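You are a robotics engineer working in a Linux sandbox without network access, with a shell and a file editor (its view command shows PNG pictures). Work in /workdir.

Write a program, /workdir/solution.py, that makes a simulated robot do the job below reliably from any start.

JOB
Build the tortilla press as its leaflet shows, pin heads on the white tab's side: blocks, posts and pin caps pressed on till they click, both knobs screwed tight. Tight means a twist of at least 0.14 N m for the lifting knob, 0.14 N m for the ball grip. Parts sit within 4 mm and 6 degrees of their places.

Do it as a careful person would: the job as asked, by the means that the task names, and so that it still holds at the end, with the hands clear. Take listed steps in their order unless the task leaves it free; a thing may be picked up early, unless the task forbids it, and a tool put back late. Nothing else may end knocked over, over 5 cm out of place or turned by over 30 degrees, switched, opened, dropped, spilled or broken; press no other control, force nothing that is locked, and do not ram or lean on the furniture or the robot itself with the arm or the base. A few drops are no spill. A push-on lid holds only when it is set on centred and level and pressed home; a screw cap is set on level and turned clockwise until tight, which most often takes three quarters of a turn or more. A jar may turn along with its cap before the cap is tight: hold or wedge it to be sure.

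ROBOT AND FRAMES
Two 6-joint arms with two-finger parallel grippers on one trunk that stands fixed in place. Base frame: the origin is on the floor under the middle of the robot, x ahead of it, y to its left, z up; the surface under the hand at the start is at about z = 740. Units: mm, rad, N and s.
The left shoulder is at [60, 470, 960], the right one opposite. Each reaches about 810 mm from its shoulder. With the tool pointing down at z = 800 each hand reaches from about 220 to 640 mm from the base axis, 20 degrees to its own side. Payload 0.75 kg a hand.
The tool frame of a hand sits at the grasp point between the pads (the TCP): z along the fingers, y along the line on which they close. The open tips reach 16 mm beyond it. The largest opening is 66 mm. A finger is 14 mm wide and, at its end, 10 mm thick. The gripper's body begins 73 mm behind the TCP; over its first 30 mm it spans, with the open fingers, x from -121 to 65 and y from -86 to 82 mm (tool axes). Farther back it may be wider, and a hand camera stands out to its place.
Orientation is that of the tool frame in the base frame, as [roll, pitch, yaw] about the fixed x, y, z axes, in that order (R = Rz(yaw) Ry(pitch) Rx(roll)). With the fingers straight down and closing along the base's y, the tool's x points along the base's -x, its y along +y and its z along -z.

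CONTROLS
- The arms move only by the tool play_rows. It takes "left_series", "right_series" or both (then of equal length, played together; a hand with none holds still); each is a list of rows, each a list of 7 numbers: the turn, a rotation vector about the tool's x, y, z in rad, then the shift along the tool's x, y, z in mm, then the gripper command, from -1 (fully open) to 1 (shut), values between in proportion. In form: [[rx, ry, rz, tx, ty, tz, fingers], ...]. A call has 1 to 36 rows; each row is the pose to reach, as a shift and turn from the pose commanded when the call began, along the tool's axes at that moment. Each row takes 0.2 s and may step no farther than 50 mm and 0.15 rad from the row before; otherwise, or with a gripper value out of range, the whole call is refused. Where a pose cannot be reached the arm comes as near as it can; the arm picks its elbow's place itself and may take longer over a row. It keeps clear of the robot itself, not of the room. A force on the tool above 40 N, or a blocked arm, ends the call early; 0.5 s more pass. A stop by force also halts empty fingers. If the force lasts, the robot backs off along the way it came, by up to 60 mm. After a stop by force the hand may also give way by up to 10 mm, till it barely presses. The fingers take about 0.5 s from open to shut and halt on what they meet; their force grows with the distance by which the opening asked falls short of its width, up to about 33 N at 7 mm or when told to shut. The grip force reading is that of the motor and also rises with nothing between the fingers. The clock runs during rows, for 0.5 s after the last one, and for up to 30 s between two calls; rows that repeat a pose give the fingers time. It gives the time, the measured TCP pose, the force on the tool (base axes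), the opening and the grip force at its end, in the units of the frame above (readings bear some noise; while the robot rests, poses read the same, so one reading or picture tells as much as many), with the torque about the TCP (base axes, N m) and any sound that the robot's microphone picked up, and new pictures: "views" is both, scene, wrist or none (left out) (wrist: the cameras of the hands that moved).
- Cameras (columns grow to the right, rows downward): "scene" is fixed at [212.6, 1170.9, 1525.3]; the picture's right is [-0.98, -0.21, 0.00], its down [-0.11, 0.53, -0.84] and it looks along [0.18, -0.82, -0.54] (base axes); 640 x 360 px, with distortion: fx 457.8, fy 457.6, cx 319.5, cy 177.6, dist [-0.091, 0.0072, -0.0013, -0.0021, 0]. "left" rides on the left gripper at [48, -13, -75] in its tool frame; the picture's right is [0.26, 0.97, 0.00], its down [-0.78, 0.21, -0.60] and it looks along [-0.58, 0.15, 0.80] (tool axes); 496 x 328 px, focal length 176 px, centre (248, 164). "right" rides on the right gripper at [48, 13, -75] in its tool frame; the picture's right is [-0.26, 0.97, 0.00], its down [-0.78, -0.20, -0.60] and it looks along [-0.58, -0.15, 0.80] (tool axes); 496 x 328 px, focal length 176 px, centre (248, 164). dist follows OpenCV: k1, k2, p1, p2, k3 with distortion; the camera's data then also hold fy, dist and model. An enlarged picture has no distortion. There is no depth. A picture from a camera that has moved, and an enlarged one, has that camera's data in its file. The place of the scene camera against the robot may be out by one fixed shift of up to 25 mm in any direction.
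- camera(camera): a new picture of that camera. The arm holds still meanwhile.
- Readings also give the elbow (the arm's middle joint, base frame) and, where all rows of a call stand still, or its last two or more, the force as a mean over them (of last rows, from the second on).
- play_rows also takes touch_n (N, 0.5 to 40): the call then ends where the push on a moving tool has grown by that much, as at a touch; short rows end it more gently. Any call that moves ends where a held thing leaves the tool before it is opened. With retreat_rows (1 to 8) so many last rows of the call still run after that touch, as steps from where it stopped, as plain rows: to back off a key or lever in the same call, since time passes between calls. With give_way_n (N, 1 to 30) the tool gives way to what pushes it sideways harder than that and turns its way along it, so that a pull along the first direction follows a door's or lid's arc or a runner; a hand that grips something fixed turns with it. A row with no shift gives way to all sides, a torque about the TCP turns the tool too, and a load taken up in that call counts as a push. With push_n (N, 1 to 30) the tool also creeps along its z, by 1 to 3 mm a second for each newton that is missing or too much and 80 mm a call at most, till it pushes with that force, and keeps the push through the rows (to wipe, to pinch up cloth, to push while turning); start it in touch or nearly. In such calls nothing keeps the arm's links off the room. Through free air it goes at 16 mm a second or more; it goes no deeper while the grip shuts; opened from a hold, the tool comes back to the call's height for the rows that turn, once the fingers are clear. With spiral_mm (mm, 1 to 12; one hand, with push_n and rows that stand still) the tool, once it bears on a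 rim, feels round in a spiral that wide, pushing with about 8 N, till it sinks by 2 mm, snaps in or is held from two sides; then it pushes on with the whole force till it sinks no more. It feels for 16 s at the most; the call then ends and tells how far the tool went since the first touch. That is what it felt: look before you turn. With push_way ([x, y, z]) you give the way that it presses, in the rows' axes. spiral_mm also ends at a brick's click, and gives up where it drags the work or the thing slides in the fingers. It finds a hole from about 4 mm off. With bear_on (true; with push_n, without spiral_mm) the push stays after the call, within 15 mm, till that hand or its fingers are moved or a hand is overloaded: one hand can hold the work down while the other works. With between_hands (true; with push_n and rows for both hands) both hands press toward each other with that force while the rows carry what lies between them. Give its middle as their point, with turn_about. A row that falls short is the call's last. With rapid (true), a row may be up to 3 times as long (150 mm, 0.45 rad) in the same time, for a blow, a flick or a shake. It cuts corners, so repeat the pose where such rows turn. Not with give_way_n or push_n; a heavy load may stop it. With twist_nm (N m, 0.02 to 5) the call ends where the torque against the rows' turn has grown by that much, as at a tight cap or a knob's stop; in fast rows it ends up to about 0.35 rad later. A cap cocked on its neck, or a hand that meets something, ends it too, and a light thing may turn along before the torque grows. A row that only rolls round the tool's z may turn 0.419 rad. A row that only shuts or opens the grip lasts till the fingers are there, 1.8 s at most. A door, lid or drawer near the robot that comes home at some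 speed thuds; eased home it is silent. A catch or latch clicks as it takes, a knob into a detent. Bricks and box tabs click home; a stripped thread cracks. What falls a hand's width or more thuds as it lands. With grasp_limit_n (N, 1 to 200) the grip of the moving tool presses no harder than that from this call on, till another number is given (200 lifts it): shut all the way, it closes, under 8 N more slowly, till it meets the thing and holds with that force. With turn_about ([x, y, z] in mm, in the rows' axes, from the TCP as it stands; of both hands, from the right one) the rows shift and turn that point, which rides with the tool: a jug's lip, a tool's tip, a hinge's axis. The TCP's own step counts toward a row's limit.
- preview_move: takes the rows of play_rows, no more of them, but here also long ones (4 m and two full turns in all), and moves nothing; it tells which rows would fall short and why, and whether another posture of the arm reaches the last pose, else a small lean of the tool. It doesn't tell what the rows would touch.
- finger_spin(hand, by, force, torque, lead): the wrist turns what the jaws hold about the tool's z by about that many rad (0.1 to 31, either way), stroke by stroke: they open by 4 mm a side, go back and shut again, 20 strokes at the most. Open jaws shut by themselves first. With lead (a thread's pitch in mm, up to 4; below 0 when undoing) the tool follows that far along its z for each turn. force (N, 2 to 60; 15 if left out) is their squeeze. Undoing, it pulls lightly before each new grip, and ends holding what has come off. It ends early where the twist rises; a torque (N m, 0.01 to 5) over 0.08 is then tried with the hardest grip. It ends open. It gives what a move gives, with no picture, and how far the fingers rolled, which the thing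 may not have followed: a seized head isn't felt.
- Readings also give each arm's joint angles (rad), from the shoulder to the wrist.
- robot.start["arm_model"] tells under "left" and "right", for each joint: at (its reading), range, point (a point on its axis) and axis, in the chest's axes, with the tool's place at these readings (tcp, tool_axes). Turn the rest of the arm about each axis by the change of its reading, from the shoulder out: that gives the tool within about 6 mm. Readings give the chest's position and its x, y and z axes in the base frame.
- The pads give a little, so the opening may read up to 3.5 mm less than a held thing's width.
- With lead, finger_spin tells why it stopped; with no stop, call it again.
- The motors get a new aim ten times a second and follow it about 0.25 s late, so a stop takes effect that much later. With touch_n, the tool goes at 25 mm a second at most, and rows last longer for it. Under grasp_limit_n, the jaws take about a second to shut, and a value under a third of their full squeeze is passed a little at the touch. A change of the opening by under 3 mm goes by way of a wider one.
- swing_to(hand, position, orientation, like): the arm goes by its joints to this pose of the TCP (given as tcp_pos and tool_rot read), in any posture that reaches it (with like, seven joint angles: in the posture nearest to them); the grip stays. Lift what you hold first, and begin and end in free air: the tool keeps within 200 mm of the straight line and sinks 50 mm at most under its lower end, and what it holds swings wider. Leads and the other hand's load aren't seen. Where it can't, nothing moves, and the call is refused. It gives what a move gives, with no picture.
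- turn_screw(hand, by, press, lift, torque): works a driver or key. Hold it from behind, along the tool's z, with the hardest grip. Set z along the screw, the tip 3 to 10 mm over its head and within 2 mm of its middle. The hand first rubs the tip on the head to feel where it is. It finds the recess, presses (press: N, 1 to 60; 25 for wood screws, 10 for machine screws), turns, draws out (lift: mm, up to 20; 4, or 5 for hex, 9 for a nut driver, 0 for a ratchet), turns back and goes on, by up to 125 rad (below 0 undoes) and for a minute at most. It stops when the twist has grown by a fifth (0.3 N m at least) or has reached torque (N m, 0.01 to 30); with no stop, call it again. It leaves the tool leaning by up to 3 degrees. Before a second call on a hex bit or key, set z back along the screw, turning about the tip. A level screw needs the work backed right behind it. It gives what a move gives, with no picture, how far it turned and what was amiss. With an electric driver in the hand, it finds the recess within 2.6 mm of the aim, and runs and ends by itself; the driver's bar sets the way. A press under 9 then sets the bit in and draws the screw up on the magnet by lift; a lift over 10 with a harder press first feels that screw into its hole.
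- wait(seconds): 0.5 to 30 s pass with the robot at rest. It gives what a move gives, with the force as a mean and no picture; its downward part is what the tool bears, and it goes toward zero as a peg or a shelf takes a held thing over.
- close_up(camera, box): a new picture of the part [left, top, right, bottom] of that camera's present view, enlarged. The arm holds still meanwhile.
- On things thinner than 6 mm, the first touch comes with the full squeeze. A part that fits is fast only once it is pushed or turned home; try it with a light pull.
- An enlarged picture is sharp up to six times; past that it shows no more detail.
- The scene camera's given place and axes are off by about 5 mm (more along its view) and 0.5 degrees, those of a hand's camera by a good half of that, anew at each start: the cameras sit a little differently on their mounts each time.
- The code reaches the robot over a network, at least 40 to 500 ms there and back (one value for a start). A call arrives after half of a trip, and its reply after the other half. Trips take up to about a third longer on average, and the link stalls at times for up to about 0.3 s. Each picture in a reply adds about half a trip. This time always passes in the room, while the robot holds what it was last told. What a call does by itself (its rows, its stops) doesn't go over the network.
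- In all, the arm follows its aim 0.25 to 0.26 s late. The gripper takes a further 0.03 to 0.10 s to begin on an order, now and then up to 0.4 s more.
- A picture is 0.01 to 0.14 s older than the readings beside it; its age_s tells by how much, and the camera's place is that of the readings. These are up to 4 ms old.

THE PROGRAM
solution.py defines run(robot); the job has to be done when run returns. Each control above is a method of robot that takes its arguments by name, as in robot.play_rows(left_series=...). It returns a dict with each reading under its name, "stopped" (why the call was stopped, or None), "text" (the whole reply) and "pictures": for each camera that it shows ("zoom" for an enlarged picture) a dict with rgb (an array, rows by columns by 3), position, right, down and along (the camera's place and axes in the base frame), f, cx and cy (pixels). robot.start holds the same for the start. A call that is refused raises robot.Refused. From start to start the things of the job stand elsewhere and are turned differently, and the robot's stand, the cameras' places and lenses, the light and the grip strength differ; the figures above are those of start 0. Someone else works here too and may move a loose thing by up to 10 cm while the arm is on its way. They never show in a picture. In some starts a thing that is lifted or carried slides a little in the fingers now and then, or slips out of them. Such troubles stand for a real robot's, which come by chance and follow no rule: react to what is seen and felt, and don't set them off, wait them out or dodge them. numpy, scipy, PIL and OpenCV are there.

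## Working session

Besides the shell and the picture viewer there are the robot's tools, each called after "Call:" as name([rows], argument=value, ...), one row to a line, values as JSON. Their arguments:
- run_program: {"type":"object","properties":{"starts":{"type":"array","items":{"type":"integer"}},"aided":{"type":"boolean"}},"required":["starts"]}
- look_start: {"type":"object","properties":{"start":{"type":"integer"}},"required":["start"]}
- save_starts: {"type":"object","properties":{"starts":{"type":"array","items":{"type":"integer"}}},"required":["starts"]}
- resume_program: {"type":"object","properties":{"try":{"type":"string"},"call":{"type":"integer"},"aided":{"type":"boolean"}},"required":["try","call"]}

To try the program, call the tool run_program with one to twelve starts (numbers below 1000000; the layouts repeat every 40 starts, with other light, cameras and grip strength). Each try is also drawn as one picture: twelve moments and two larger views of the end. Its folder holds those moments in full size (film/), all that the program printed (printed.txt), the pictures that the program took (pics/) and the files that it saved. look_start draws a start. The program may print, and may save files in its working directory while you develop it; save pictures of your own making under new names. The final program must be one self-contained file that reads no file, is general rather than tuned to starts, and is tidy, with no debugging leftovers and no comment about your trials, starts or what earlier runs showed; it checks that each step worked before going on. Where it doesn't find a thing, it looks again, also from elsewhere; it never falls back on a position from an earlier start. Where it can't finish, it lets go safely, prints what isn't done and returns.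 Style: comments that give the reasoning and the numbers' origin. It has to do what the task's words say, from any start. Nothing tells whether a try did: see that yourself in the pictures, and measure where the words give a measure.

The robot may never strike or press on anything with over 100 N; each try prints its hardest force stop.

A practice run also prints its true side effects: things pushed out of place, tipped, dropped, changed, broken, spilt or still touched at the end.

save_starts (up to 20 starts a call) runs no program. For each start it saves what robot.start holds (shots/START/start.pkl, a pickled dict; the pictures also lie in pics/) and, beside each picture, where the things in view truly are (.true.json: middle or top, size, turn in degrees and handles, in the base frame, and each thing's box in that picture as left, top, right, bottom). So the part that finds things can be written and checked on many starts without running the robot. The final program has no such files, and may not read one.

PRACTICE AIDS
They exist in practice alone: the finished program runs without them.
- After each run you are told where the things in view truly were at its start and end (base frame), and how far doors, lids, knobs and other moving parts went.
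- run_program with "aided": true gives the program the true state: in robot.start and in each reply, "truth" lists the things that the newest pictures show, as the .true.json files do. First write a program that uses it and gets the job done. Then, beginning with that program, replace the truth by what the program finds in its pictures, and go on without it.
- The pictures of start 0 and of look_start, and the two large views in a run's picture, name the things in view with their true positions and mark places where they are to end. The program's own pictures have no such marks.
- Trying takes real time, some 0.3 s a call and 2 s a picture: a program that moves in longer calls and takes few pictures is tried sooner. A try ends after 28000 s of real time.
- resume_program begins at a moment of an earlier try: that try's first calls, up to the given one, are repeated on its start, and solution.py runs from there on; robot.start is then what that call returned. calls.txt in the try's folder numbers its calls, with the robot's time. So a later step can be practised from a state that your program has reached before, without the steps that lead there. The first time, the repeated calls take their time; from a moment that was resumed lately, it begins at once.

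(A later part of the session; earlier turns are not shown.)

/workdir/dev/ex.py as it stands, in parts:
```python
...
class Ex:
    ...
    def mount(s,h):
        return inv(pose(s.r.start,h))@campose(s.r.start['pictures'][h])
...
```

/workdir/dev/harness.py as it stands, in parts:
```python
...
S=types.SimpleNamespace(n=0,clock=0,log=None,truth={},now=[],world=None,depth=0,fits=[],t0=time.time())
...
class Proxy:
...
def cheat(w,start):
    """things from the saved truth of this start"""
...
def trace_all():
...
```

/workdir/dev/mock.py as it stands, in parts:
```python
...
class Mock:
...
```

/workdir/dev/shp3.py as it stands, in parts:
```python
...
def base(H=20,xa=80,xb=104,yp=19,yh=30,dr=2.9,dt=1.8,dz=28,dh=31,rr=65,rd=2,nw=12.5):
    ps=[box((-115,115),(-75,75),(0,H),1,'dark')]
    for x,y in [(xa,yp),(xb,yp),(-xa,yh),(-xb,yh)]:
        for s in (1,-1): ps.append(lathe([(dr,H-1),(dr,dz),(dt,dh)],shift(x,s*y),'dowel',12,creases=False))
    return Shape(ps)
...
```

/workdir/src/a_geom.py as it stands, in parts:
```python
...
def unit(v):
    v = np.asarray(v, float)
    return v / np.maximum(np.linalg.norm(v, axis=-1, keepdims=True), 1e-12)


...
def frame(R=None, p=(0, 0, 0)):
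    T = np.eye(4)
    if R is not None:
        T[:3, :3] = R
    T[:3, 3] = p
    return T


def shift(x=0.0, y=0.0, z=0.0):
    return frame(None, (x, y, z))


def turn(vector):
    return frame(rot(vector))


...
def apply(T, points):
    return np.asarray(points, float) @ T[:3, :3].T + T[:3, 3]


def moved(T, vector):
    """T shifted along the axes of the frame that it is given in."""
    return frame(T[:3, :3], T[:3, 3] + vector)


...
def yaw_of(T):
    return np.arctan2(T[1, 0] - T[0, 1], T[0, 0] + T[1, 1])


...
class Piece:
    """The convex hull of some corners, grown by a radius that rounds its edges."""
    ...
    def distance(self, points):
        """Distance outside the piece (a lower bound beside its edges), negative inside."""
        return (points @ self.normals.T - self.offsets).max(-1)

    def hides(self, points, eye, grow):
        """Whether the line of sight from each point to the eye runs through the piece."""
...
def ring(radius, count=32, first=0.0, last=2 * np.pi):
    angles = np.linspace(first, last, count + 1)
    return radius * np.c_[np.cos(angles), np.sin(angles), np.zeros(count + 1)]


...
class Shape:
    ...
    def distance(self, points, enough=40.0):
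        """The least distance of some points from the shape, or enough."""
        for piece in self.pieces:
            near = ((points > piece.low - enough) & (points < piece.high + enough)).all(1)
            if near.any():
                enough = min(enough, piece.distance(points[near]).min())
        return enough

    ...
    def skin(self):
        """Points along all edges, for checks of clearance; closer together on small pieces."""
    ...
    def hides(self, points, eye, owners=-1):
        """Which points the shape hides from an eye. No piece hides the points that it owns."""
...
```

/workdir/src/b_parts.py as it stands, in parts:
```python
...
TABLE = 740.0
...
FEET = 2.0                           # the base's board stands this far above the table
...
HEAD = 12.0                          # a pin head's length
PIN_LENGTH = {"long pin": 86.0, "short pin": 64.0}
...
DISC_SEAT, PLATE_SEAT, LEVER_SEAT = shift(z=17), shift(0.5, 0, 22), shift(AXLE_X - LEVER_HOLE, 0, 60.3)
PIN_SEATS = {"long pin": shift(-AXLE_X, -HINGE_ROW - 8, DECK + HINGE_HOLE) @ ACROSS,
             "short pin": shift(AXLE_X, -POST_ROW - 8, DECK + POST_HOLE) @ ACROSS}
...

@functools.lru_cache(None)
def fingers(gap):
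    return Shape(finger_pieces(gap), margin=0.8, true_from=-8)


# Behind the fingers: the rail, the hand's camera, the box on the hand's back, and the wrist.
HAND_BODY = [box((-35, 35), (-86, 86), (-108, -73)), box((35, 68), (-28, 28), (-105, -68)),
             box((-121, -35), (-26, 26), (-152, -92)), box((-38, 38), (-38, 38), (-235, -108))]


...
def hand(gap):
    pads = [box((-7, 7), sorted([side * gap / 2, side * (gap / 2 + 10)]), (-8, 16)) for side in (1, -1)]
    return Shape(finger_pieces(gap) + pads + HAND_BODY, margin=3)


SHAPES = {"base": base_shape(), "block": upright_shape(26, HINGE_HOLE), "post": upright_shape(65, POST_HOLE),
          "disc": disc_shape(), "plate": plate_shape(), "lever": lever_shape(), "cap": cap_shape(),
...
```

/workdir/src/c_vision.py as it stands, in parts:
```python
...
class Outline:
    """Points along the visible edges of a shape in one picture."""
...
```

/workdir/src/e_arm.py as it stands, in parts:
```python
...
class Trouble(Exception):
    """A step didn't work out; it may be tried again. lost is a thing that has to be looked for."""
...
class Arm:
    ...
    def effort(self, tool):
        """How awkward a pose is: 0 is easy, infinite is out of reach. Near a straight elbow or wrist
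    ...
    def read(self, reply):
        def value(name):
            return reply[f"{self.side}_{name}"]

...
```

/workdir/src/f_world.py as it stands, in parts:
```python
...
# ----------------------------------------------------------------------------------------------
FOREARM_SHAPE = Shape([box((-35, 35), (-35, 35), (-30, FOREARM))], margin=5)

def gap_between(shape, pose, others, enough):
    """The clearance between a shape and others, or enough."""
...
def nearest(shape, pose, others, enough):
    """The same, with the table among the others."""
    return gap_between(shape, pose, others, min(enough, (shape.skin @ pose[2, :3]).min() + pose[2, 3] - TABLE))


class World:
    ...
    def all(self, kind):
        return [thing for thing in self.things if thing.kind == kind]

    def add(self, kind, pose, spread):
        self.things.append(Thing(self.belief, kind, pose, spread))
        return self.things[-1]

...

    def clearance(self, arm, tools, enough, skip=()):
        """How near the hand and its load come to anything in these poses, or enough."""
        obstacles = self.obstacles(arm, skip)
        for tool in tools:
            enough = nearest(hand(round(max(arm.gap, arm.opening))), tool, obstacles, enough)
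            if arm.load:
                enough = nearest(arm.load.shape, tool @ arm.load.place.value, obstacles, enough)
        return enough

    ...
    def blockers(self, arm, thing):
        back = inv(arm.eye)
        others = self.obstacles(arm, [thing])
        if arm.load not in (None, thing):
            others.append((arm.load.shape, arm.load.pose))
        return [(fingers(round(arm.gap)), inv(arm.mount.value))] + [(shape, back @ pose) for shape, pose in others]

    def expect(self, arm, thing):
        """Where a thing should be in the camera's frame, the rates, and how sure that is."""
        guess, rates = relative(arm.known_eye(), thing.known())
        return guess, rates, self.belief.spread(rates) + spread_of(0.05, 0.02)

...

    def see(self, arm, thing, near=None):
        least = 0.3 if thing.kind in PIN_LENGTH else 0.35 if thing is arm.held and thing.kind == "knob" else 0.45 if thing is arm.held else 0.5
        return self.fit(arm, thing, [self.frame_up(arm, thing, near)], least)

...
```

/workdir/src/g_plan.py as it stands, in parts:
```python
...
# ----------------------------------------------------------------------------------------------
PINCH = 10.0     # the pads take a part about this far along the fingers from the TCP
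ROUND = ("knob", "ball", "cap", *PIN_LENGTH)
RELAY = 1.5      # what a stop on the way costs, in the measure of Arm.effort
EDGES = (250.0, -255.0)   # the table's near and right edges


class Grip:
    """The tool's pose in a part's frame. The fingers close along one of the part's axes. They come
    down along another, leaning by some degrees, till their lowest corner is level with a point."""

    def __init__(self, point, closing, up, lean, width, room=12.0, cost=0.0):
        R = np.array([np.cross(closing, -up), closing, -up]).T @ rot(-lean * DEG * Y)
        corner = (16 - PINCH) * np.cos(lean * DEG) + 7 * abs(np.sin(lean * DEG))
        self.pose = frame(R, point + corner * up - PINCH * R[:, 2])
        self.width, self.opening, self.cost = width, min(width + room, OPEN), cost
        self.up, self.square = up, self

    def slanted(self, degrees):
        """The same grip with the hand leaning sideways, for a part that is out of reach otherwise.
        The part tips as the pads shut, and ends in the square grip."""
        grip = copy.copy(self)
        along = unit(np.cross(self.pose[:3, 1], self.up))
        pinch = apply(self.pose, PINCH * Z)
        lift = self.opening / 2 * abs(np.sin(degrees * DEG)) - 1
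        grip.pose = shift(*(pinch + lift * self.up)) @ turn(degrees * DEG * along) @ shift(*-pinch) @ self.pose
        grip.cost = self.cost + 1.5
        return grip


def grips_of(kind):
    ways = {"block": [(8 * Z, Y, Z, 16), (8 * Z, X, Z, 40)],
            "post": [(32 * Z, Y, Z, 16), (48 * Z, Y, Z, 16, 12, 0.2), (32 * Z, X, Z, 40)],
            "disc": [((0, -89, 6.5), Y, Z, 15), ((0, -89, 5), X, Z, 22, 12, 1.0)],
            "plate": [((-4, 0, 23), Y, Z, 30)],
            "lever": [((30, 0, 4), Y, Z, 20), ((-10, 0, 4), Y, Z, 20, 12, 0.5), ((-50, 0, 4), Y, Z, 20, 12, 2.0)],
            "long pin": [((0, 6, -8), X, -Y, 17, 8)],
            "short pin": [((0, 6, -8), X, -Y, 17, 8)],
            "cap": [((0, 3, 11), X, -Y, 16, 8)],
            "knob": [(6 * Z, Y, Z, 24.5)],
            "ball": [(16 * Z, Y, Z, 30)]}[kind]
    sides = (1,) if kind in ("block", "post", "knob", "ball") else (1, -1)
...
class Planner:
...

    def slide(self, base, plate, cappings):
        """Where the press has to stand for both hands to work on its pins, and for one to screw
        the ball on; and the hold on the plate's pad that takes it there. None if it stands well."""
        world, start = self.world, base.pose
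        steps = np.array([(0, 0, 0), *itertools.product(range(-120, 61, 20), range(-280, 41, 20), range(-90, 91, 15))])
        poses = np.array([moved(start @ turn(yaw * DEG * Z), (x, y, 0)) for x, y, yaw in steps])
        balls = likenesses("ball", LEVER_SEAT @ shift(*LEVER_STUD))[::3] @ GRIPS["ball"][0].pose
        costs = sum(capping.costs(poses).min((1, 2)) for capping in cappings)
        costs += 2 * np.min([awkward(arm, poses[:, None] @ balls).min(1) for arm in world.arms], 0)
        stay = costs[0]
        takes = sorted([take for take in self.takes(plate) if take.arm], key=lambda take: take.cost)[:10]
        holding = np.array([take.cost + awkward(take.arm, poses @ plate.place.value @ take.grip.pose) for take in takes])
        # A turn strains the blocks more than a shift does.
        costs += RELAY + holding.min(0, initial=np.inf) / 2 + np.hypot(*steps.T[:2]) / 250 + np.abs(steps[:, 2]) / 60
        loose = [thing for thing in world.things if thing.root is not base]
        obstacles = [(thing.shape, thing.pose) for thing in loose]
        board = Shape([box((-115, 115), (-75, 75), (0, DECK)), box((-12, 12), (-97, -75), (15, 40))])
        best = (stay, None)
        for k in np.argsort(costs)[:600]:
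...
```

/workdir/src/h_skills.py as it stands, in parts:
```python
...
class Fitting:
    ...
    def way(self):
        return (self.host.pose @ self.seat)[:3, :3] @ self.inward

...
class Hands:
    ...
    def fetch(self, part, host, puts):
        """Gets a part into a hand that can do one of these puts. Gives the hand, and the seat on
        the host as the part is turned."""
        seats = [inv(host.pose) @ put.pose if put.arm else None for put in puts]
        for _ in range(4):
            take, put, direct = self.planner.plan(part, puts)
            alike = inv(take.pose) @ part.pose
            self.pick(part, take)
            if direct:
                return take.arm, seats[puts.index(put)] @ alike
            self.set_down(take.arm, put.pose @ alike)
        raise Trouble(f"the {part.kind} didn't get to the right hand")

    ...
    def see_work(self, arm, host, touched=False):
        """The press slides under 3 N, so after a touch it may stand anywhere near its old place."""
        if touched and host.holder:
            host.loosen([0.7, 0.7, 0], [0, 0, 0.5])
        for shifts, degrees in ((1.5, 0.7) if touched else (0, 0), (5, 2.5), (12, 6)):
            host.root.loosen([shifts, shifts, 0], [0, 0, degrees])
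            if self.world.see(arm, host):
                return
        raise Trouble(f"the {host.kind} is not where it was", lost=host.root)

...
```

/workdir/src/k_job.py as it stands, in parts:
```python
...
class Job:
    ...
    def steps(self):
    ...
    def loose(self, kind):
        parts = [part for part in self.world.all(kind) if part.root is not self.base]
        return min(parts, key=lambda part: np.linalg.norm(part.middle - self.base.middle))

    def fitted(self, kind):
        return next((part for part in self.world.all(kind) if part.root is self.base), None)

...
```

View /workdir/runs/028_start6/film.png

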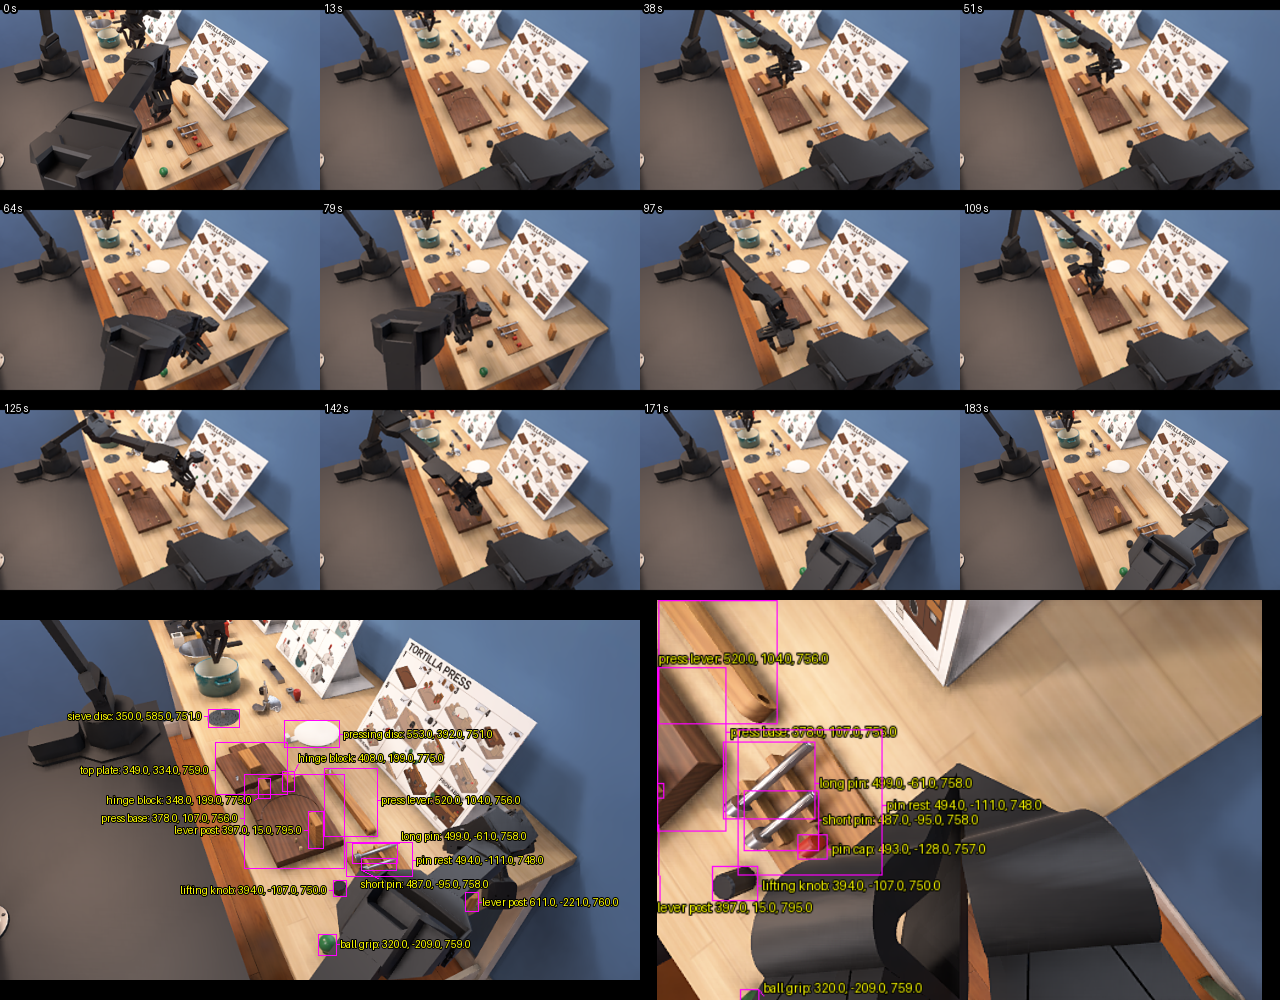

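```bash
cd /workdir; cp -r src /tmp/src_028; python3 - <<'EOF'
import re
p='src/b_parts.py'; s=open(p).read()
s=s.replace('''SHAPES = {"base"''','''@functools.lru_cache(None)
def palm(gap):
    """All but the fingertips, with the space between the fingers: what stands there gets caught."""
    web = [(x, side * (gap / 2 + y), z) for z, half, y in ((-20, 15, 19), (-73, 32, 45))
           for x in (half, -half) for side in (1, -1)]
    return Shape([Piece(web)] + HAND_BODY)


SHAPES = {"base"''')
s+='''ROUND = ("knob", "ball", "cap", *PIN_LENGTH)


def lays_of(kind):
    """The ways in which a part can lie on the table, with its middle over the origin. The first is
    the usual one. A pin rests on its head and its tip, a fallen ball on its neck's rim."""
    tips = {"block": [0 * X, 90 * X, 90 * Y, 180 * X], "post": [0 * X, 90 * X, 90 * Y, 180 * X],
            "knob": [0 * X, 90 * X, 180 * X], "ball": [0 * X, 75.5 * X], "cap": [-90 * X, 0 * X, 180 * X],
            "long pin": [-93 * X], "short pin": [-94 * X]}.get(kind, [0 * X])
    shape, lays = SHAPES[kind], []
    for R in map(rot, np.array(tips) * DEG):
        lowest = min((piece.corners @ R[2]).min() - piece.radius for piece in shape.pieces)
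        lays.append(frame(R, (*-(R @ shape.middle)[:2], TABLE + FEET * (kind == "base") - lowest)))
    return lays


LAYS = {kind: lays_of(kind) for kind in SHAPES}


def likenesses(kind, pose):
    """The poses in which a part looks the same. A round one that lies has the first with its x level."""
    if kind in ROUND and abs(pose[2, 2]) < 0.9:
        pose = pose @ turn(np.arctan2(pose[2, 0], -pose[2, 1]) * Z)
    count = 24 if kind in ROUND else 2 if kind in ("block", "post") else 1
    return pose @ np.array([turn(2 * np.pi * k / count * Z) for k in range(count)])
'''
open(p,'w').write(s)

p='src/g_plan.py'; s=open(p).read()
head=s[:s.index('PINCH =')]
tail=s[s.index('    def slide(self, base, plate, cappings):'):]
mid='''PINCH = 10.0     # the pads take a part about this far along the fingers from the TCP
RELAY = 1.5      # what a stop on the way costs, in the measure of Arm.effort


class Grip:
    """The tool's pose in a part's frame. The fingers close along one of the part's axes. They come
    down along another, leaning by some degrees, till their lowest corner is level with a point."""

    def __init__(self, point, closing, up, lean, width, room=12.0, cost=0.0):
        R = np.array([np.cross(closing, -up), closing, -up]).T @ rot(-lean * DEG * Y)
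        corner = (16 - PINCH) * np.cos(lean * DEG) + 7 * abs(np.sin(lean * DEG))
        self.pose = frame(R, point + corner * up - PINCH * R[:, 2])
        self.width, self.opening, self.cost = width, min(width + room, OPEN), cost
        self.up, self.square = up, self

    def slanted(self, degrees):
        """The same grip with the hand leaning sideways, for a part that is out of reach otherwise.
        The part tips as the pads shut, and ends in the square grip."""
        grip = copy.copy(self)
        along = unit(np.cross(self.pose[:3, 1], self.up))
        pinch = apply(self.pose, PINCH * Z)
        lift = self.opening / 2 * abs(np.sin(degrees * DEG)) - 1
        grip.pose = shift(*(pinch + lift * self.up)) @ turn(degrees * DEG * along) @ shift(*-pinch) @ self.pose
        grip.cost = self.cost + 1.5
        return grip


def grips_of(kind):
    """The grips with which a part can be fitted."""
    ways = {"block": [(8 * Z, Y, Z, 16), (8 * Z, X, Z, 40)],
            "post": [(32 * Z, Y, Z, 16), (48 * Z, Y, Z, 16, 12, 0.2), (32 * Z, X, Z, 40)],
            "disc": [((0, -89, 6.5), Y, Z, 15), ((0, -89, 5), X, Z, 22, 12, 1.0)],
            "plate": [((-4, 0, 23), Y, Z, 30)],
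            "lever": [((30, 0, 4), Y, Z, 20), ((-10, 0, 4), Y, Z, 20, 12, 0.5), ((-50, 0, 4), Y, Z, 20, 12, 2.0)],
            "long pin": [((0, 6, -8), X, -Y, 17, 8)],
            "short pin": [((0, 6, -8), X, -Y, 17, 8)],
            "cap": [((0, 3, 11), X, -Y, 16, 8)],
            "knob": [(6 * Z, Y, Z, 24.5)],
            "ball": [(16 * Z, Y, Z, 30)]}[kind]
    sides = (1,) if kind in ("block", "post", "knob", "ball") else (1, -1)
    grips = [Grip(point, side * closing, up, lean, *more) for point, closing, up, *more in ways for side in sides
             for lean in (0, 12, 24, 34, 42, -12, -24, -34)]
    # The camera looks towards the tool's -x, where it should see the end that has to go in.
    ahead, cost = {"plate": (-X, 1.0), "lever": (X, 1.0), "long pin": (Z, 6.0), "short pin": (Z, 6.0)}.get(kind, (X, 0))
    for grip in grips:
        grip.cost += cost * (grip.pose[:3, 0] @ ahead > 0)
    return grips


def turning_grips(kind):
    """Grips from all round, for a part that has fallen over. Over a table the hand can lean by 50
    degrees to the camera's side and by 40 to the other, which is just a quarter turn. The
    fingertips stay 3 mm inside the part's faces, so that it can be set down on any of them."""
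    middle, halves = {"block": (13 * Z, (20, 8, 13)), "post": (38 * Z, (20, 8, 27)), "knob": (10 * Z, (12.25, 12.25, 10)),
                      "ball": (24.5 * Z, (15, 15, 15)), "cap": (7.5 * Z, (8, 8, 7.5))}.get(kind, (None, None))
    grips = []
    for closing in () if middle is None else (X,) if kind in ROUND else (X, Y):
        for quarter, lean in itertools.product(range(4), (0, 20, 40, -20, -40)):
            grip = Grip(middle, closing, rot(quarter * np.pi / 2 * closing) @ Z, lean, 2 * closing @ halves, cost=1.0)
            across, _, along = np.abs(grip.pose[:3, :3].T)
            over = (16 - PINCH) * along + 7 * across - np.array(halves) + 3
            back = max(0, *(over / np.maximum(along, 0.3))[along > 0.3])
            grip.pose[:3, 3] = middle - (PINCH + back) * grip.pose[:3, 2]
            grips.append(grip)
    return grips


def prods_of(kind):
    """Poses of the shut fingers that bear on a pin's head, or on the top of a block or post."""
    if kind in PIN_LENGTH:
        point, up, out, face = np.array([0, 5, -HEAD]), -Y, -Z, np.vstack([ring(8, 16), ring(4, 8)]) - HEAD * Z
    else:
        point, up, out = SHAPES[kind].pieces[0].high[2] * Z, Z, Z
        face = point + np.array(list(itertools.product(np.linspace(-12, 12, 9), np.linspace(-7, 7, 5), [0])))
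    backs, prods = np.arange(-8, 30, 0.5), []
    for yaw, lean in itertools.product(range(0, 360, 30), (0, 14, 28, 42, -14, -28)):
        prod = Grip(point, rot(yaw * DEG * up) @ X, up, lean, 0, 0)
        points = apply(inv(prod.pose), face - backs[:, None, None] * out)
        inside = np.any([(piece.distance(points) < 0).any(1) for piece in hand(0).pieces], 0)
        if inside.any() and backs[inside].max() < 14:
            prod.pose = moved(prod.pose, backs[inside].max() * out)
            prods.append(prod)
    return prods


GRIPS = {kind: grips_of(kind) for kind in SHAPES if kind not in ("base", "rest")}
TURNING_GRIPS = {kind: turning_grips(kind) for kind in GRIPS}
PRODS = {kind: prods_of(kind) for kind in ("block", "post", *PIN_LENGTH)}
# Points on the underside of the hand, no more than 45 mm apart.
UNDERSIDE = np.array([(x, y, z) for xs, ys, z in (((-35, 0, 35), (-86, -43, 0, 43, 86), -73), ((68,), (-28, 0, 28), -68),
                                                  ((-78, -121), (-26, 0, 26), -92), ((-22, 22), (-40, 0, 40), -40),
                                                  ((-121, 38), (0,), -152)) for x in xs for y in ys], float)


def awkward(arm, tools):
    """A leaning tool sees and presses less well, and a slanting grip rolls the part as it shuts."""
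    cost = arm.effort(tools) + 2 * (1 + tools[..., 2, 2]) + 6 * tools[..., 2, 1] ** 2
    return np.where((tools[..., 2, 2] < -0.6) & (abs(tools[..., 2, 1]) < 0.5), cost, np.inf)


def lies_well(part):
    return abs(part.pose[2, 2] - LAYS[part.kind][0][2, 2]) < 0.3


class Hold:
    """One hand on a part that stands in some pose."""

    def __init__(self, cost=np.inf, arm=None, grip=None, pose=None):
        self.cost, self.arm, self.grip, self.pose = cost, arm, grip, pose


def cheapest(holds):
    return min(holds, key=lambda hold: hold.cost, default=Hold())


class Planner:
    def __init__(self, world):
        self.world = world

    def hold(self, arm, part, grip, poses, opening, more=()):
        """Of some poses of a part, the one in which an arm holds it best by a grip."""
        obstacles = self.world.obstacles(skip=[part]) + list(more)
        costs, best = awkward(arm, poses @ grip.pose) + grip.cost / 2, Hold()
        for k in np.argsort(costs):
            if costs[k] >= best.cost:
                break
            tools = [moved(poses[k] @ grip.pose, lift * Z) for lift in (0, 25)]
            room = min(nearest(palm(round(opening)), tool, obstacles, 14) for tool in tools)
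            cost = costs[k] + ((14 - room) / 6) ** 2
            if room < 4 or cost >= best.cost:
                continue
            room = min(nearest(hand(round(opening)), tool, obstacles, 5) for tool in tools)
            sight = apply(tools[1], arm.mount.value[:3, 3]), apply(poses[k], part.shape.middle)
            hidden = any(shape.hides(apply(inv(pose), sight[1:]), apply(inv(pose), sight[0]))[0] for shape, pose in obstacles)
            cost += (5 - room) / 8 + hidden
            if room > 0.8 and cost < best.cost:
                best = Hold(cost, arm, grip, poses[k])
        return best

    def prod(self, part, pose, arms, more=()):
        """The best way to push on a part with the shut fingers."""
        best = Hold()
        ways = [(awkward(arm, pose @ prod.pose), arm, prod) for arm in arms for prod in PRODS[part.kind]]
        for cost, arm, prod in sorted(ways, key=lambda way: way[0]):
            if cost < best.cost:
                best = cheapest([best, self.hold(arm, part, prod, pose[None], 0, more)])
        if best.arm is None:
            raise Trouble(f"no hand can push the {part.kind}")
        return best

    def grips(self, part):
        return GRIPS[part.kind] + ([] if lies_well(part) else TURNING_GRIPS[part.kind])

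    def takes(self, part):
        poses, arms, grips = likenesses(part.kind, part.pose), self.world.arms, self.grips(part)
        takes = [self.hold(arm, part, grip, poses, grip.opening) for arm in arms for grip in grips]
        if cheapest(takes).cost > 1.5 and part.holder is None:
            takes += [self.hold(arm, part, grip.slanted(degrees), poses, grip.opening)
                      for arm in arms for grip in grips for degrees in (15, -15)]
        return [take for take in takes if take.arm]

    def puts(self, part, goal):
        # What is to be screwed on must lie along the wrist's axis.
        goals, grips = likenesses(part.kind, goal), GRIPS[part.kind][:1 if part.kind in ("knob", "ball") else None]
        puts = [self.hold(arm, part, grip, goals, grip.width + 6) for arm in self.world.arms for grip in grips]
        return [put for put in puts if put.arm]

    def plan(self, part, puts, relay):
        """How to take a part up and how to put it down. Where no hand does well at both its place
        and the goal, it is put down on the way, where the other hand or another grip gets it;
        relay is what that costs. A part that has fallen over may need up to three such stops."""
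        takes, ways = self.takes(part), list(itertools.product(self.world.arms, self.grips(part)))
        takes = [cheapest(take for take in takes if (take.arm, take.grip.square) == way) for way in ways]
        puts = [cheapest(put for put in puts if (put.arm, put.grip) == way) for way in ways]
        first, last = np.array([take.cost for take in takes]), 2 * np.array([put.cost for put in puts])
        best = np.argmin(first + last)
        if first[best] + last[best] > first.min() + last.min() + relay:
            lays = LAYS[part.kind][:1 if lies_well(part) else None]
            spots, costs = self.spots(part, lays, [(arm, grip.pose, grip.opening) for arm, grip in ways])
            stop, to_go = costs + [[grip.cost / 2] for _, grip in ways], last
            for _ in range(3):
                onward = stop + (stop + to_go[:, None]).min(0) + relay
                to_go = np.minimum(last, onward.min(1))
            best = np.argmin(first + to_go)
            if to_go[best] < last[best] and np.isfinite(first[best]):
                (arm, grip), poses = ways[best], spots[np.argmin(onward[best])]
                return takes[best], Hold(stop[best].min(), arm, grip, poses[np.argmin(awkward(arm, poses @ grip.pose))]), False
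        if np.isinf(first[best] + last[best]):
            raise Trouble(f"no hand can take the {part.kind} to its place")
        return takes[best], puts[best], True

    def spots(self, part, lays, ways):
        """Free places on the table for a part, each as the poses in which it looks the same there,
        and what each way to hold it (arm, tool in the part's frame, opening) costs at each."""
        tops = self.world.tops(skip=[part])
        places = np.array([(x, y, 0) for x in range(270, 620, 25) for y in range(-240, 480, 25)], float)
        spots, costs = [], []
        for lay in lays:
            alike = inv(lay) @ likenesses(part.kind, lay)
            stands = part.kind in ROUND and abs(lay[2, 2]) > 0.9
            alike = alike[[0, 12]] if part.kind in ROUND and not stands else alike
            turns = [turn(yaw * DEG * Z) @ lay for yaw in range(0, 1 if stands else 360, 20)]
            poses = np.array([moved(pose, place) for pose in turns
                              for place in places[(tops(apply(pose, part.shape.skin[::3]) + places[:, None]) <= TABLE).all(1)]])
            poses = poses.reshape(-1, 1, 4, 4) @ alike
            spots += list(poses)
            costs.append([self.costs_at(arm, poses @ tool, opening, tops).min(1) for arm, tool, opening in ways])
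        return spots, np.hstack(costs)

    def costs_at(self, arm, tools, opening, tops):
        costs = np.full(tools.shape[:2], np.inf)
        near = tools[..., 2, 2] < -0.6
        costs[near] = awkward(arm, tools[near])
        near = costs < 3
        points = np.vstack([UNDERSIDE, [(0, side * (opening / 2 + 8), 16) for side in (1, -1)]])
        points = np.swapaxes(tools[near][:, :3, :3] @ points.T + tools[near][:, :3, 3:], 1, 2)
        room = points[..., 2] - tops(points, edges=False)
        body = room[:, :-2].min(1)
        costs[near] += np.where((body > 5) & (room[:, -2:].min(1) > 1), np.clip(1 - body / 30, 0, 1), np.inf)
        return np.where(near, costs, np.inf)

'''
tail=tail.replace("sorted([take for take in self.takes(plate) if take.arm], key","sorted(self.takes(plate), key")
open(p,'w').write(head+mid+tail)

p='src/f_world.py'; s=open(p).read()
s=s.replace('''FOREARM_SHAPE =''','''EDGES = (250.0, -255.0)   # the table's near and right edges
FOREARM_SHAPE =''')
s=s.replace('''    def clearance(self''','''    def tops(self, skip):
        """A function that tells how high the things within 20 mm of points stand. Beyond the
        table's edges nothing can be put down."""
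        image = np.full((300, 200), TABLE, np.float32)
        pieces = [apply(pose, piece.corners) for shape, pose in self.obstacles(skip=skip) for piece in shape.pieces]
        for corners in sorted(pieces, key=lambda corners: corners[:, 2].max()):
            outline = cv2.convexHull(np.round((corners[:, :2] - (100, -500)) / 4).astype(np.int32))
            cv2.fillConvexPoly(image, outline, float(corners[:, 2].max()))
        image = cv2.dilate(image, cv2.getStructuringElement(cv2.MORPH_ELLIPSE, (11, 11)))

        def tops(points, edges=True):
            cells = np.round((points[..., :2] - (100, -500)) / 4).astype(int).clip(0, (199, 299))
            off = edges & (points[..., :2] < np.add(EDGES, 15)).any(-1)
            return np.where(off, np.inf, image[cells[..., 1], cells[..., 0]])

        return tops

    def clearance(self''')
s=s.replace('''    def see(self, arm, thing, near=None):''','''    def in_sight(self, arm, thing):
        """How many mm of a thing's edges the camera should see."""
        outline = Outline(arm.lens, thing.shape, self.expect(arm, thing)[0], self.blockers(arm, thing), most=2000)
        return np.sum(4 / outline.scale)

    def see(self, arm, thing, near=None):''')
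open(p,'w').write(s)

p='src/h_skills.py'; s=open(p).read()
s=s.replace('''        seats = [inv(host.pose) @ put.pose if put.arm else None for put in puts]
        for _ in range(4):
            take, put, direct = self.planner.plan(part, puts)''','''        seats = [inv(host.pose) @ put.pose for put in puts]
        for stops in range(6):
            take, put, direct = self.planner.plan(part, puts, RELAY * (1 + stops))''')
s=s.replace('''            if self.world.see(arm, host):
                return
''','''            # The load may hide nearly all of it.
            if self.world.see(arm, host) or self.world.in_sight(arm, host) < 100:
                return
''')
open(p,'w').write(s)
EOF
cd dev; time python3 mock.py 0 1 2 9 10 13 18 2>&1 | cut -c1-200; grep -h " plan " /tmp/mock/{1,2,10}.txt | cut -c1-150
```

```text
Traceback (most recent call last):
  File "/workdir/src/k_job.py", line 199, in cap
    self.slide_press()
    ~~~~~~~~~~~~~~~~^^
  File "/workdir/dev/harness.py", line 76, in g
    try: r=f(self,*a,**k)
           ~^^^^^^^^^^^^^
  File "/workdir/src/k_job.py", line 182, in slide_press
    plan = self.planner.slide(base, plate, [self.cappings[kind] for kind in PIN_LENGTH if kind not in self.capped])
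  File "/workdir/src/g_plan.py", line 258, in slide
    raise Trouble("there is no room to slide the press to where both hands reach it")
prog.Trouble: there is no room to slide the press to where both hands reach it
Traceback (most recent call last):
  File "/workdir/src/k_job.py", line 199, in cap
    self.slide_press()
    ~~~~~~~~~~~~~~~~^^
  File "/workdir/dev/harness.py", line 76, in g
    try: r=f(self,*a,**k)
           ~^^^^^^^^^^^^^
  File "/workdir/src/k_job.py", line 182, in slide_press
    plan = self.planner.slide(base, plate, [self.cappings[kind] for kind in PIN_LENGTH if kind not in self.capped])
  File "/workdir/src/g_plan.py", line 258, in slide
    raise Trouble("there is no room to slide the press to where both hands reach it")
prog.Trouble: there is no room to slide the press to where both hands reach it
Traceback (most recent call last):
  File "/workdir/src/k_job.py", line 31, in bring
    arm, seat = self.hands.fetch(part, host, self.planner.puts(part, host.pose @ seat @ back))
                ~~~~~~~~~~~~~~~~^^^^^^^^^^^^^^^^^^^^^^^^^^^^^^^^^^^^^^^^^^^^^^^^^^^^^^^^^^^^^^
  File "/workdir/src/h_skills.py", line 101, in fetch
    take, put, direct = self.planner.plan(part, puts, RELAY * (1 + stops))
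                        ~~~~~~~~~~~~~~~~~^^^^^^^^^^^^^^^^^^^^^^^^^^^^^^^^^
  File "/workdir/dev/harness.py", line 163, in plan
    t=time.process_time(); r=pl(self,part,*a,**k); lean=lambda h:round(np.arccos(min(1,-(h.pose@h.grip.pose)[2,2]))/P.DEG)
                             ~~^^^^^^^^^^^^^^^^^^
  File "/workdir/src/g_plan.py", line 192, in plan
    raise Trouble(f"no hand can take the {part.kind} to its place")
prog.Trouble: no hand can take the lever to its place
Traceback (most recent call last):
  File "/workdir/src/k_job.py", line 31, in bring
    arm, seat = self.hands.fetch(part, host, self.planner.puts(part, host.pose @ seat @ back))
                ~~~~~~~~~~~~~~~~^^^^^^^^^^^^^^^^^^^^^^^^^^^^^^^^^^^^^^^^^^^^^^^^^^^^^^^^^^^^^^
  File "/workdir/src/h_skills.py", line 101, in fetch
    take, put, direct = self.planner.plan(part, puts, RELAY * (1 + stops))
                        ~~~~~~~~~~~~~~~~~^^^^^^^^^^^^^^^^^^^^^^^^^^^^^^^^^
  File "/workdir/dev/harness.py", line 163, in plan
    t=time.process_time(); r=pl(self,part,*a,**k); lean=lambda h:round(np.arccos(min(1,-(h.pose@h.grip.pose)[2,2]))/P.DEG)
                             ~~^^^^^^^^^^^^^^^^^^
  File "/workdir/src/g_plan.py", line 192, in plan
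    raise Trouble(f"no hand can take the {part.kind} to its place")
prog.Trouble: no hand can take the long pin to its place
Traceback (most recent call last):
  File "/workdir/src/k_job.py", line 31, in bring
    arm, seat = self.hands.fetch(part, host, self.planner.puts(part, host.pose @ seat @ back))
                ~~~~~~~~~~~~~~~~^^^^^^^^^^^^^^^^^^^^^^^^^^^^^^^^^^^^^^^^^^^^^^^^^^^^^^^^^^^^^^
  File "/workdir/src/h_skills.py", line 101, in fetch
    take, put, direct = self.planner.plan(part, puts, RELAY * (1 + stops))
                        ~~~~~~~~~~~~~~~~~^^^^^^^^^^^^^^^^^^^^^^^^^^^^^^^^^
  File "/workdir/dev/harness.py", line 163, in plan
    t=time.process_time(); r=pl(self,part,*a,**k); lean=lambda h:round(np.arccos(min(1,-(h.pose@h.grip.pose)[2,2]))/P.DEG)
                             ~~^^^^^^^^^^^^^^^^^^
  File "/workdir/src/g_plan.py", line 192, in plan
    raise Trouble(f"no hand can take the {part.kind} to its place")
prog.Trouble: no hand can take the lever to its place
Traceback (most recent call last):
  File "/workdir/src/k_job.py", line 31, in bring
    arm, seat = self.hands.fetch(part, host, self.planner.puts(part, host.pose @ seat @ back))
                ~~~~~~~~~~~~~~~~^^^^^^^^^^^^^^^^^^^^^^^^^^^^^^^^^^^^^^^^^^^^^^^^^^^^^^^^^^^^^^
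  File "/workdir/src/h_skills.py", line 101, in fetch
    take, put, direct = self.planner.plan(part, puts, RELAY * (1 + stops))
                        ~~~~~~~~~~~~~~~~~^^^^^^^^^^^^^^^^^^^^^^^^^^^^^^^^^
  File "/workdir/dev/harness.py", line 163, in plan
    t=time.process_time(); r=pl(self,part,*a,**k); lean=lambda h:round(np.arccos(min(1,-(h.pose@h.grip.pose)[2,2]))/P.DEG)
                             ~~^^^^^^^^^^^^^^^^^^
  File "/workdir/src/g_plan.py", line 192, in plan
    raise Trouble(f"no hand can take the {part.kind} to its place")
prog.Trouble: no hand can take the lever to its place
Traceback (most recent call last):
  File "/workdir/src/k_job.py", line 199, in cap
    self.slide_press()
    ~~~~~~~~~~~~~~~~^^
  File "/workdir/dev/harness.py", line 76, in g
    try: r=f(self,*a,**k)
           ~^^^^^^^^^^^^^
  File "/workdir/src/k_job.py", line 182, in slide_press
    plan = self.planner.slide(base, plate, [self.cappings[kind] for kind in PIN_LENGTH if kind not in self.capped])
  File "/workdir/src/g_plan.py", line 258, in slide
    raise Trouble("there is no room to slide the press to where both hands reach it")
prog.Trouble: there is no room to slide the press to where both hands reach it
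0 cap the long pin
1 cap the long pin
2 lay the lever between the posts
9 push the long pin in
10 lay the lever between the posts
13 lay the lever between the posts
18 cap the long pin
   0    0.0 plan block15 right width 40  0.0/0 > 0.0/0 [295. -15. 740.]z[0. 0. 1.] False cpu 0.6
  12   27.4 plan block15 left width 16  0.0/0 > 0.0/0 [432.6 196.5 762. ]z[0. 0. 1.] True cpu 0.4
  27   58.6 plan block14 right width 16  0.7/34 > 0.3/34 [295. -40. 740.]z[0. 0. 1.] False cpu 0.3
  39   85.2 plan block14 left width 16  0.0/0 > 0.0/0 [372.6 197.5 762. ]z[0. 0. 1.] True cpu 0.3
  54  117.2 plan post16 right width 16  0.0/12 > 0.1/12 [418.4  12.7 762. ]z[0. 0. 1.] True cpu 0.6
  69  148.0 plan post17 right width 40  0.0/12 > 0.0/12 [380.4  13.3 762. ]z[0. 0. 1.] True cpu 0.3
  83  178.0 plan disc9 left width 15  0.0/0 > 0.2/0 [401. 105. 759.]z[0. 0. 1.] True cpu 0.2
  97  209.6 plan plate10 left width 30  0.0/0 > 0.0/0 [401.1 104.4 764. ]z[-0.  0.  1.] True cpu 0.1
 110  238.6  plan long pin12 right width 17  1.3/0 > 0.0/3 [282.4 -55.3 748.5]z[ 0.34 -0.94 -0.05] False cpu 0.8
 122  265.4  plan long pin12 left width 17  0.6/3 > 1.3/0 [348.8 197.9 774. ]z[ 1.   -0.02  0.  ] True cpu 0.4
 147  321.8 plan knob20 right width 24.5  0.0/0 > 0.0/0 [295. -40. 740.]z[0. 0. 1.] False cpu 0.5
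 159  348.6 plan knob20 left width 24.5  0.0/0 > 1.0/0 [348.3  65.1 784. ]z[-0.  0.  1.] True cpu 1.1
 274  514.6 plan lever11 left width 20  0.8/24 > 0.3/24 [401.3 115.4 802.3]z[-0.  0.  1.] True cpu 0.6
 287  540.4  plan short pin13 right width 17  0.1/0 > 1.0/0 [356.4  13.7 811.9]z[ 1.   -0.02  0.  ] True cpu 0.4
   0    0.0 plan block14 left width 16  0.0/0 > 0.0/0 [436.6 189.5 762. ]z[0. 0. 1.] True cpu 0.4
  15   28.8 plan block15 left width 16  0.2/24 > 0.2/24 [376.6 190.5 762. ]z[0. 0. 1.] True cpu 0.4
  29   57.6 plan post17 left width 16  0.2/24 > 0.2/24 [422.4   5.7 762. ]z[0. 0. 1.] True cpu 0.3
  43   86.2 plan post16 right width 40  0.0/12 > 0.0/12 [384.4   6.3 762. ]z[0. 0. 1.] True cpu 0.2
  58  119.4 plan disc9 left width 15  0.0/0 > 0.2/0 [405.  98. 759.]z[0. 0. 1.] True cpu 0.3
  72  153.8 plan plate10 left width 30  0.0/0 > 0.0/0 [405.   97.5 764. ]z[-0. -0.  1.] True cpu 0.1
  85  183.0  plan long pin12 right width 17  1.3/0 > 0.0/3 [282.4 -80.3 748.5]z[ 0.34 -0.94 -0.05] False cpu 0.9
  97  209.8  plan long pin12 left width 17  0.4/9 > 1.4/12 [352.8 191.  774. ]z[ 1.   -0.02  0.  ] True cpu 0.5
 122  265.8 plan knob20 right width 24.5  0.0/0 > 0.0/0 [295. -40. 740.]z[0. 0. 1.] False cpu 1.0
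 134  293.0 plan knob20 left width 24.5  0.0/0 > 1.0/0 [352.3  58.2 784. ]z[-0. -0.  1.] True cpu 0.9
   0    0.0 plan block14 right width 16  0.0/12 > 0.0/12 [295. -15. 740.]z[0. 0. 1.] False cpu 0.8
  12   26.8 plan block14 left width 40  0.0/0 > 0.0/0 [484.2 198.9 762. ]z[0. 0. 1.] True cpu 0.5
  27   58.8 plan block15 right width 16  0.0/0 > 0.0/0 [295. -15. 740.]z[0. 0. 1.] False cpu 0.5
  39   86.2 plan block15 left width 40  0.0/0 > 0.0/0 [424.2 201.  762. ]z[0. 0. 1.] True cpu 0.5
  54  118.2 plan post17 right width 16  0.3/24 > 0.4/24 [466.8  15.4 762. ]z[0. 0. 1.] True cpu 0.3
  69  152.4 plan post16 right width 40  0.2/24 > 0.2/24 [428.8  16.7 762. ]z[0. 0. 1.] True cpu 0.3
  83  181.4 plan disc9 left width 15  0.1/0 > 0.2/0 [451. 108. 759.]z[0. 0. 1.] True cpu 0.1
  97  215.8 plan plate10 left width 30  0.0/0 > 0.0/0 [451.  107.5 764. ]z[-0. -0.  1.] True cpu 0.1
 110  241.0  plan long pin12 right width 17  2.3/12 > 0.0/9 [295.   23.1 748.5]z[ 0.    1.   -0.05] False cpu 0.6
 122  268.2  plan long pin12 left width 17  0.4/3 > 1.3/0 [400.3 201.8 774. ]z[ 1.   -0.04  0.  ] True cpu 0.6
 147  324.2 plan knob20 right width 24.5  0.0/0 > 0.0/0 [295. -15. 740.]z[0. 0. 1.] False cpu 0.3
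 159  352.8 plan knob20 left width 24.5  0.0/0 > 1.0/0 [397.6  69.  784. ]z[-0.  0.  1.] True cpu 2.0
real	2m42.603s
user	2m56.207s
sys	0m0.580s
```

```bash
cd /workdir; python3 - <<'EOF'
p='src/b_parts.py'; s=open(p).read()
s=s.replace("((-20, 15, 19), (-73, 32, 45))","((-26, 17, 22), (-73, 32, 45))")
open(p,'w').write(s)
EOF
cat > dev/dry5.py <<'EOF'
import sys; sys.path.insert(0,'/workdir/dev')
from mock import *
trace_all(); World.see=lambda *a,**k:True; World.find_fingers=lambda *a:True
g=Hands.grasp
def grasp(self,part,take): S.take=take; return g(self,part,take)
Hands.grasp=grasp
for a in sys.argv[1:]:
    n,kind=a.split(':'); n=int(n)
    S.truth={}; S.world=None; S.n=0; S.log=open(f'/tmp/mock/x.txt','w',buffering=1); S.fitting=None
    J=Job(Proxy(Mock(n))); w=S.world=J.world; cheat(w,n); J.base=w.all('base')[0]
    try:
        for name,f,*a in J.steps(): f(*a)
    except Trouble as e: print(n,e)
    part=J.loose(kind); print(part.pose[:3,3],yaw_of(part.pose)/DEG)
    d=lambda h:(h.arm.side,round(float(h.cost),1),GRIPS[kind].index(h.grip.square),h.grip is not h.grip.square)
    takes=J.planner.takes(part); print('takes',[d(h) for h in sorted(takes,key=lambda h:h.cost)][:14])
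    seat={'lever':LEVER_SEAT,'long pin':PIN_SEATS['long pin']@shift(z=-16)}[kind]
    puts=J.planner.puts(part,J.base.pose@seat); print('puts',[d(h) for h in sorted(puts,key=lambda h:h.cost)][:14])
    ways=[(a,g.pose,g.opening) for a in w.arms for g in GRIPS[kind]]
    sp,c=J.planner.spots(part,LAYS[kind][:1],ways); print(len(sp),np.isfinite(c).any(0).sum())
EOF
cd dev; python3 dry5.py 2:lever 10:lever 13:lever "9:long pin"
```

```text
2 no hand can take the lever to its place
[636. -66. 740.] 90.0
takes []
puts [('left', 0.1, 0, False), ('left', 0.2, 5, False), ('left', 0.2, 1, False), ('left', 0.3, 2, False), ('left', 0.4, 16, False), ('left', 0.4, 21, False), ('left', 0.4, 17, False), ('right', 0.5, 7, False), ('left', 0.5, 3, False), ('left', 0.5, 22, False), ('right', 0.6, 6, False), ('left', 0.6, 18, False), ('left', 0.6, 8, False), ('left', 0.7, 13, False)]
1622 1599
10 no hand can take the lever to its place
[606. 109. 740.] -105.0
takes []
puts [('left', 0.1, 0, False), ('left', 0.2, 1, False), ('left', 0.3, 2, False), ('left', 0.4, 16, False), ('left', 0.4, 21, False), ('left', 0.4, 17, False), ('left', 0.5, 5, False), ('left', 0.5, 3, False), ('left', 0.6, 18, False), ('left', 0.6, 8, False), ('left', 0.7, 13, False), ('left', 0.7, 4, False), ('left', 0.8, 19, False), ('left', 0.8, 14, False)]
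1480 1468
13 no hand can take the lever to its place
[616.  63. 740.] -94.0
takes []
puts [('left', 0.1, 0, False), ('left', 0.2, 5, False), ('left', 0.2, 1, False), ('left', 0.3, 6, False), ('left', 0.3, 2, False), ('left', 0.4, 16, False), ('left', 0.4, 21, False), ('left', 0.4, 17, False), ('left', 0.5, 7, False), ('left', 0.5, 3, False), ('left', 0.5, 22, False), ('left', 0.6, 18, False), ('left', 0.6, 8, False), ('right', 0.6, 7, False)]
1424 1406
9 no hand can take the long pin to its place
[477.38 -44.47 758.  ] -99.0
takes []
puts [('left', 1.3, 8, False), ('left', 1.4, 13, False), ('left', 1.4, 9, False), ('left', 1.6, 10, False), ('left', 1.7, 14, False), ('left', 1.9, 11, False), ('left', 2.3, 12, False), ('left', 4.3, 0, False), ('left', 4.4, 1, False), ('left', 4.4, 5, False), ('left', 4.6, 6, False), ('left', 4.7, 2, False)]
2161 2092
```

```bash
cd /workdir; cat >> dev/dry5.py <<'EOF'
    obstacles=w.obstacles(skip=[part]); names=[t.kind for t in w.things if t is not part]
    for arm in w.arms:
        for i,g in enumerate(GRIPS[kind][:16]):
            T=likenesses(kind,part.pose)[0]@g.pose; c=awkward(arm,T)
            if np.isfinite(c): print(arm.side,i,round(float(c),1),[(n,round(float(gap_between(palm(25),T,[o],9)),1),round(float(gap_between(hand(25),T,[o],9)),1)) for n,o in zip(names,obstacles) if gap_between(hand(25),T,[o],9)<9])
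EOF
cd dev; python3 dry5.py "9:long pin" | tail -20
```

```text
9 no hand can take the long pin to its place
[477.38 -44.47 758.  ] -99.0
takes []
puts [('left', 1.3, 8, False), ('left', 1.4, 13, False), ('left', 1.4, 9, False), ('left', 1.6, 10, False), ('left', 1.7, 14, False), ('left', 1.9, 11, False), ('left', 2.3, 12, False), ('left', 4.3, 0, False), ('left', 4.4, 1, False), ('left', 4.4, 5, False), ('left', 4.6, 6, False), ('left', 4.7, 2, False)]
2161 2092
left 6 1.9 [('base', -6.1, -5.7), ('short pin', 9.0, 2.9), ('rest', 9.0, 1.7)]
left 7 0.5 [('base', -10.3, -10.3), ('short pin', 9.0, 2.9), ('rest', 9.0, 2.8)]
left 10 1.9 [('base', -6.1, -5.7), ('short pin', 9.0, 2.9), ('rest', 9.0, 2.4)]
left 11 0.5 [('base', -10.3, -10.3), ('short pin', 9.0, 2.9), ('rest', 9.0, 2.8)]
left 12 0.5 [('base', -17.4, -17.4), ('short pin', 9.0, 2.9), ('rest', 9.0, 4.4)]
right 0 1.1 [('base', -1.1, -1.2), ('short pin', 9.0, 2.9), ('rest', 9.0, 2.3)]
right 5 0.1 [('base', -5.3, -4.8), ('short pin', 9.0, 2.9), ('rest', 9.0, 2.4)]
right 6 0.2 [('base', -6.1, -5.7), ('short pin', 9.0, 2.9), ('rest', 9.0, 1.7)]
right 7 0.3 [('base', -10.3, -10.3), ('short pin', 9.0, 2.9), ('rest', 9.0, 2.8)]
right 8 1.1 [('base', -1.1, -1.2), ('short pin', 9.0, 2.9), ('rest', 9.0, 4.4)]
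right 9 0.1 [('base', -5.3, -4.8), ('short pin', 9.0, 2.9), ('rest', 9.0, 3.3)]
right 10 0.2 [('base', -6.1, -5.7), ('short pin', 9.0, 2.9), ('rest', 9.0, 2.4)]
right 11 0.3 [('base', -10.3, -10.3), ('short pin', 9.0, 2.9), ('rest', 9.0, 2.8)]
right 12 0.5 [('base', -17.4, -17.4), ('short pin', 9.0, 2.9), ('rest', 9.0, 4.4)]
```

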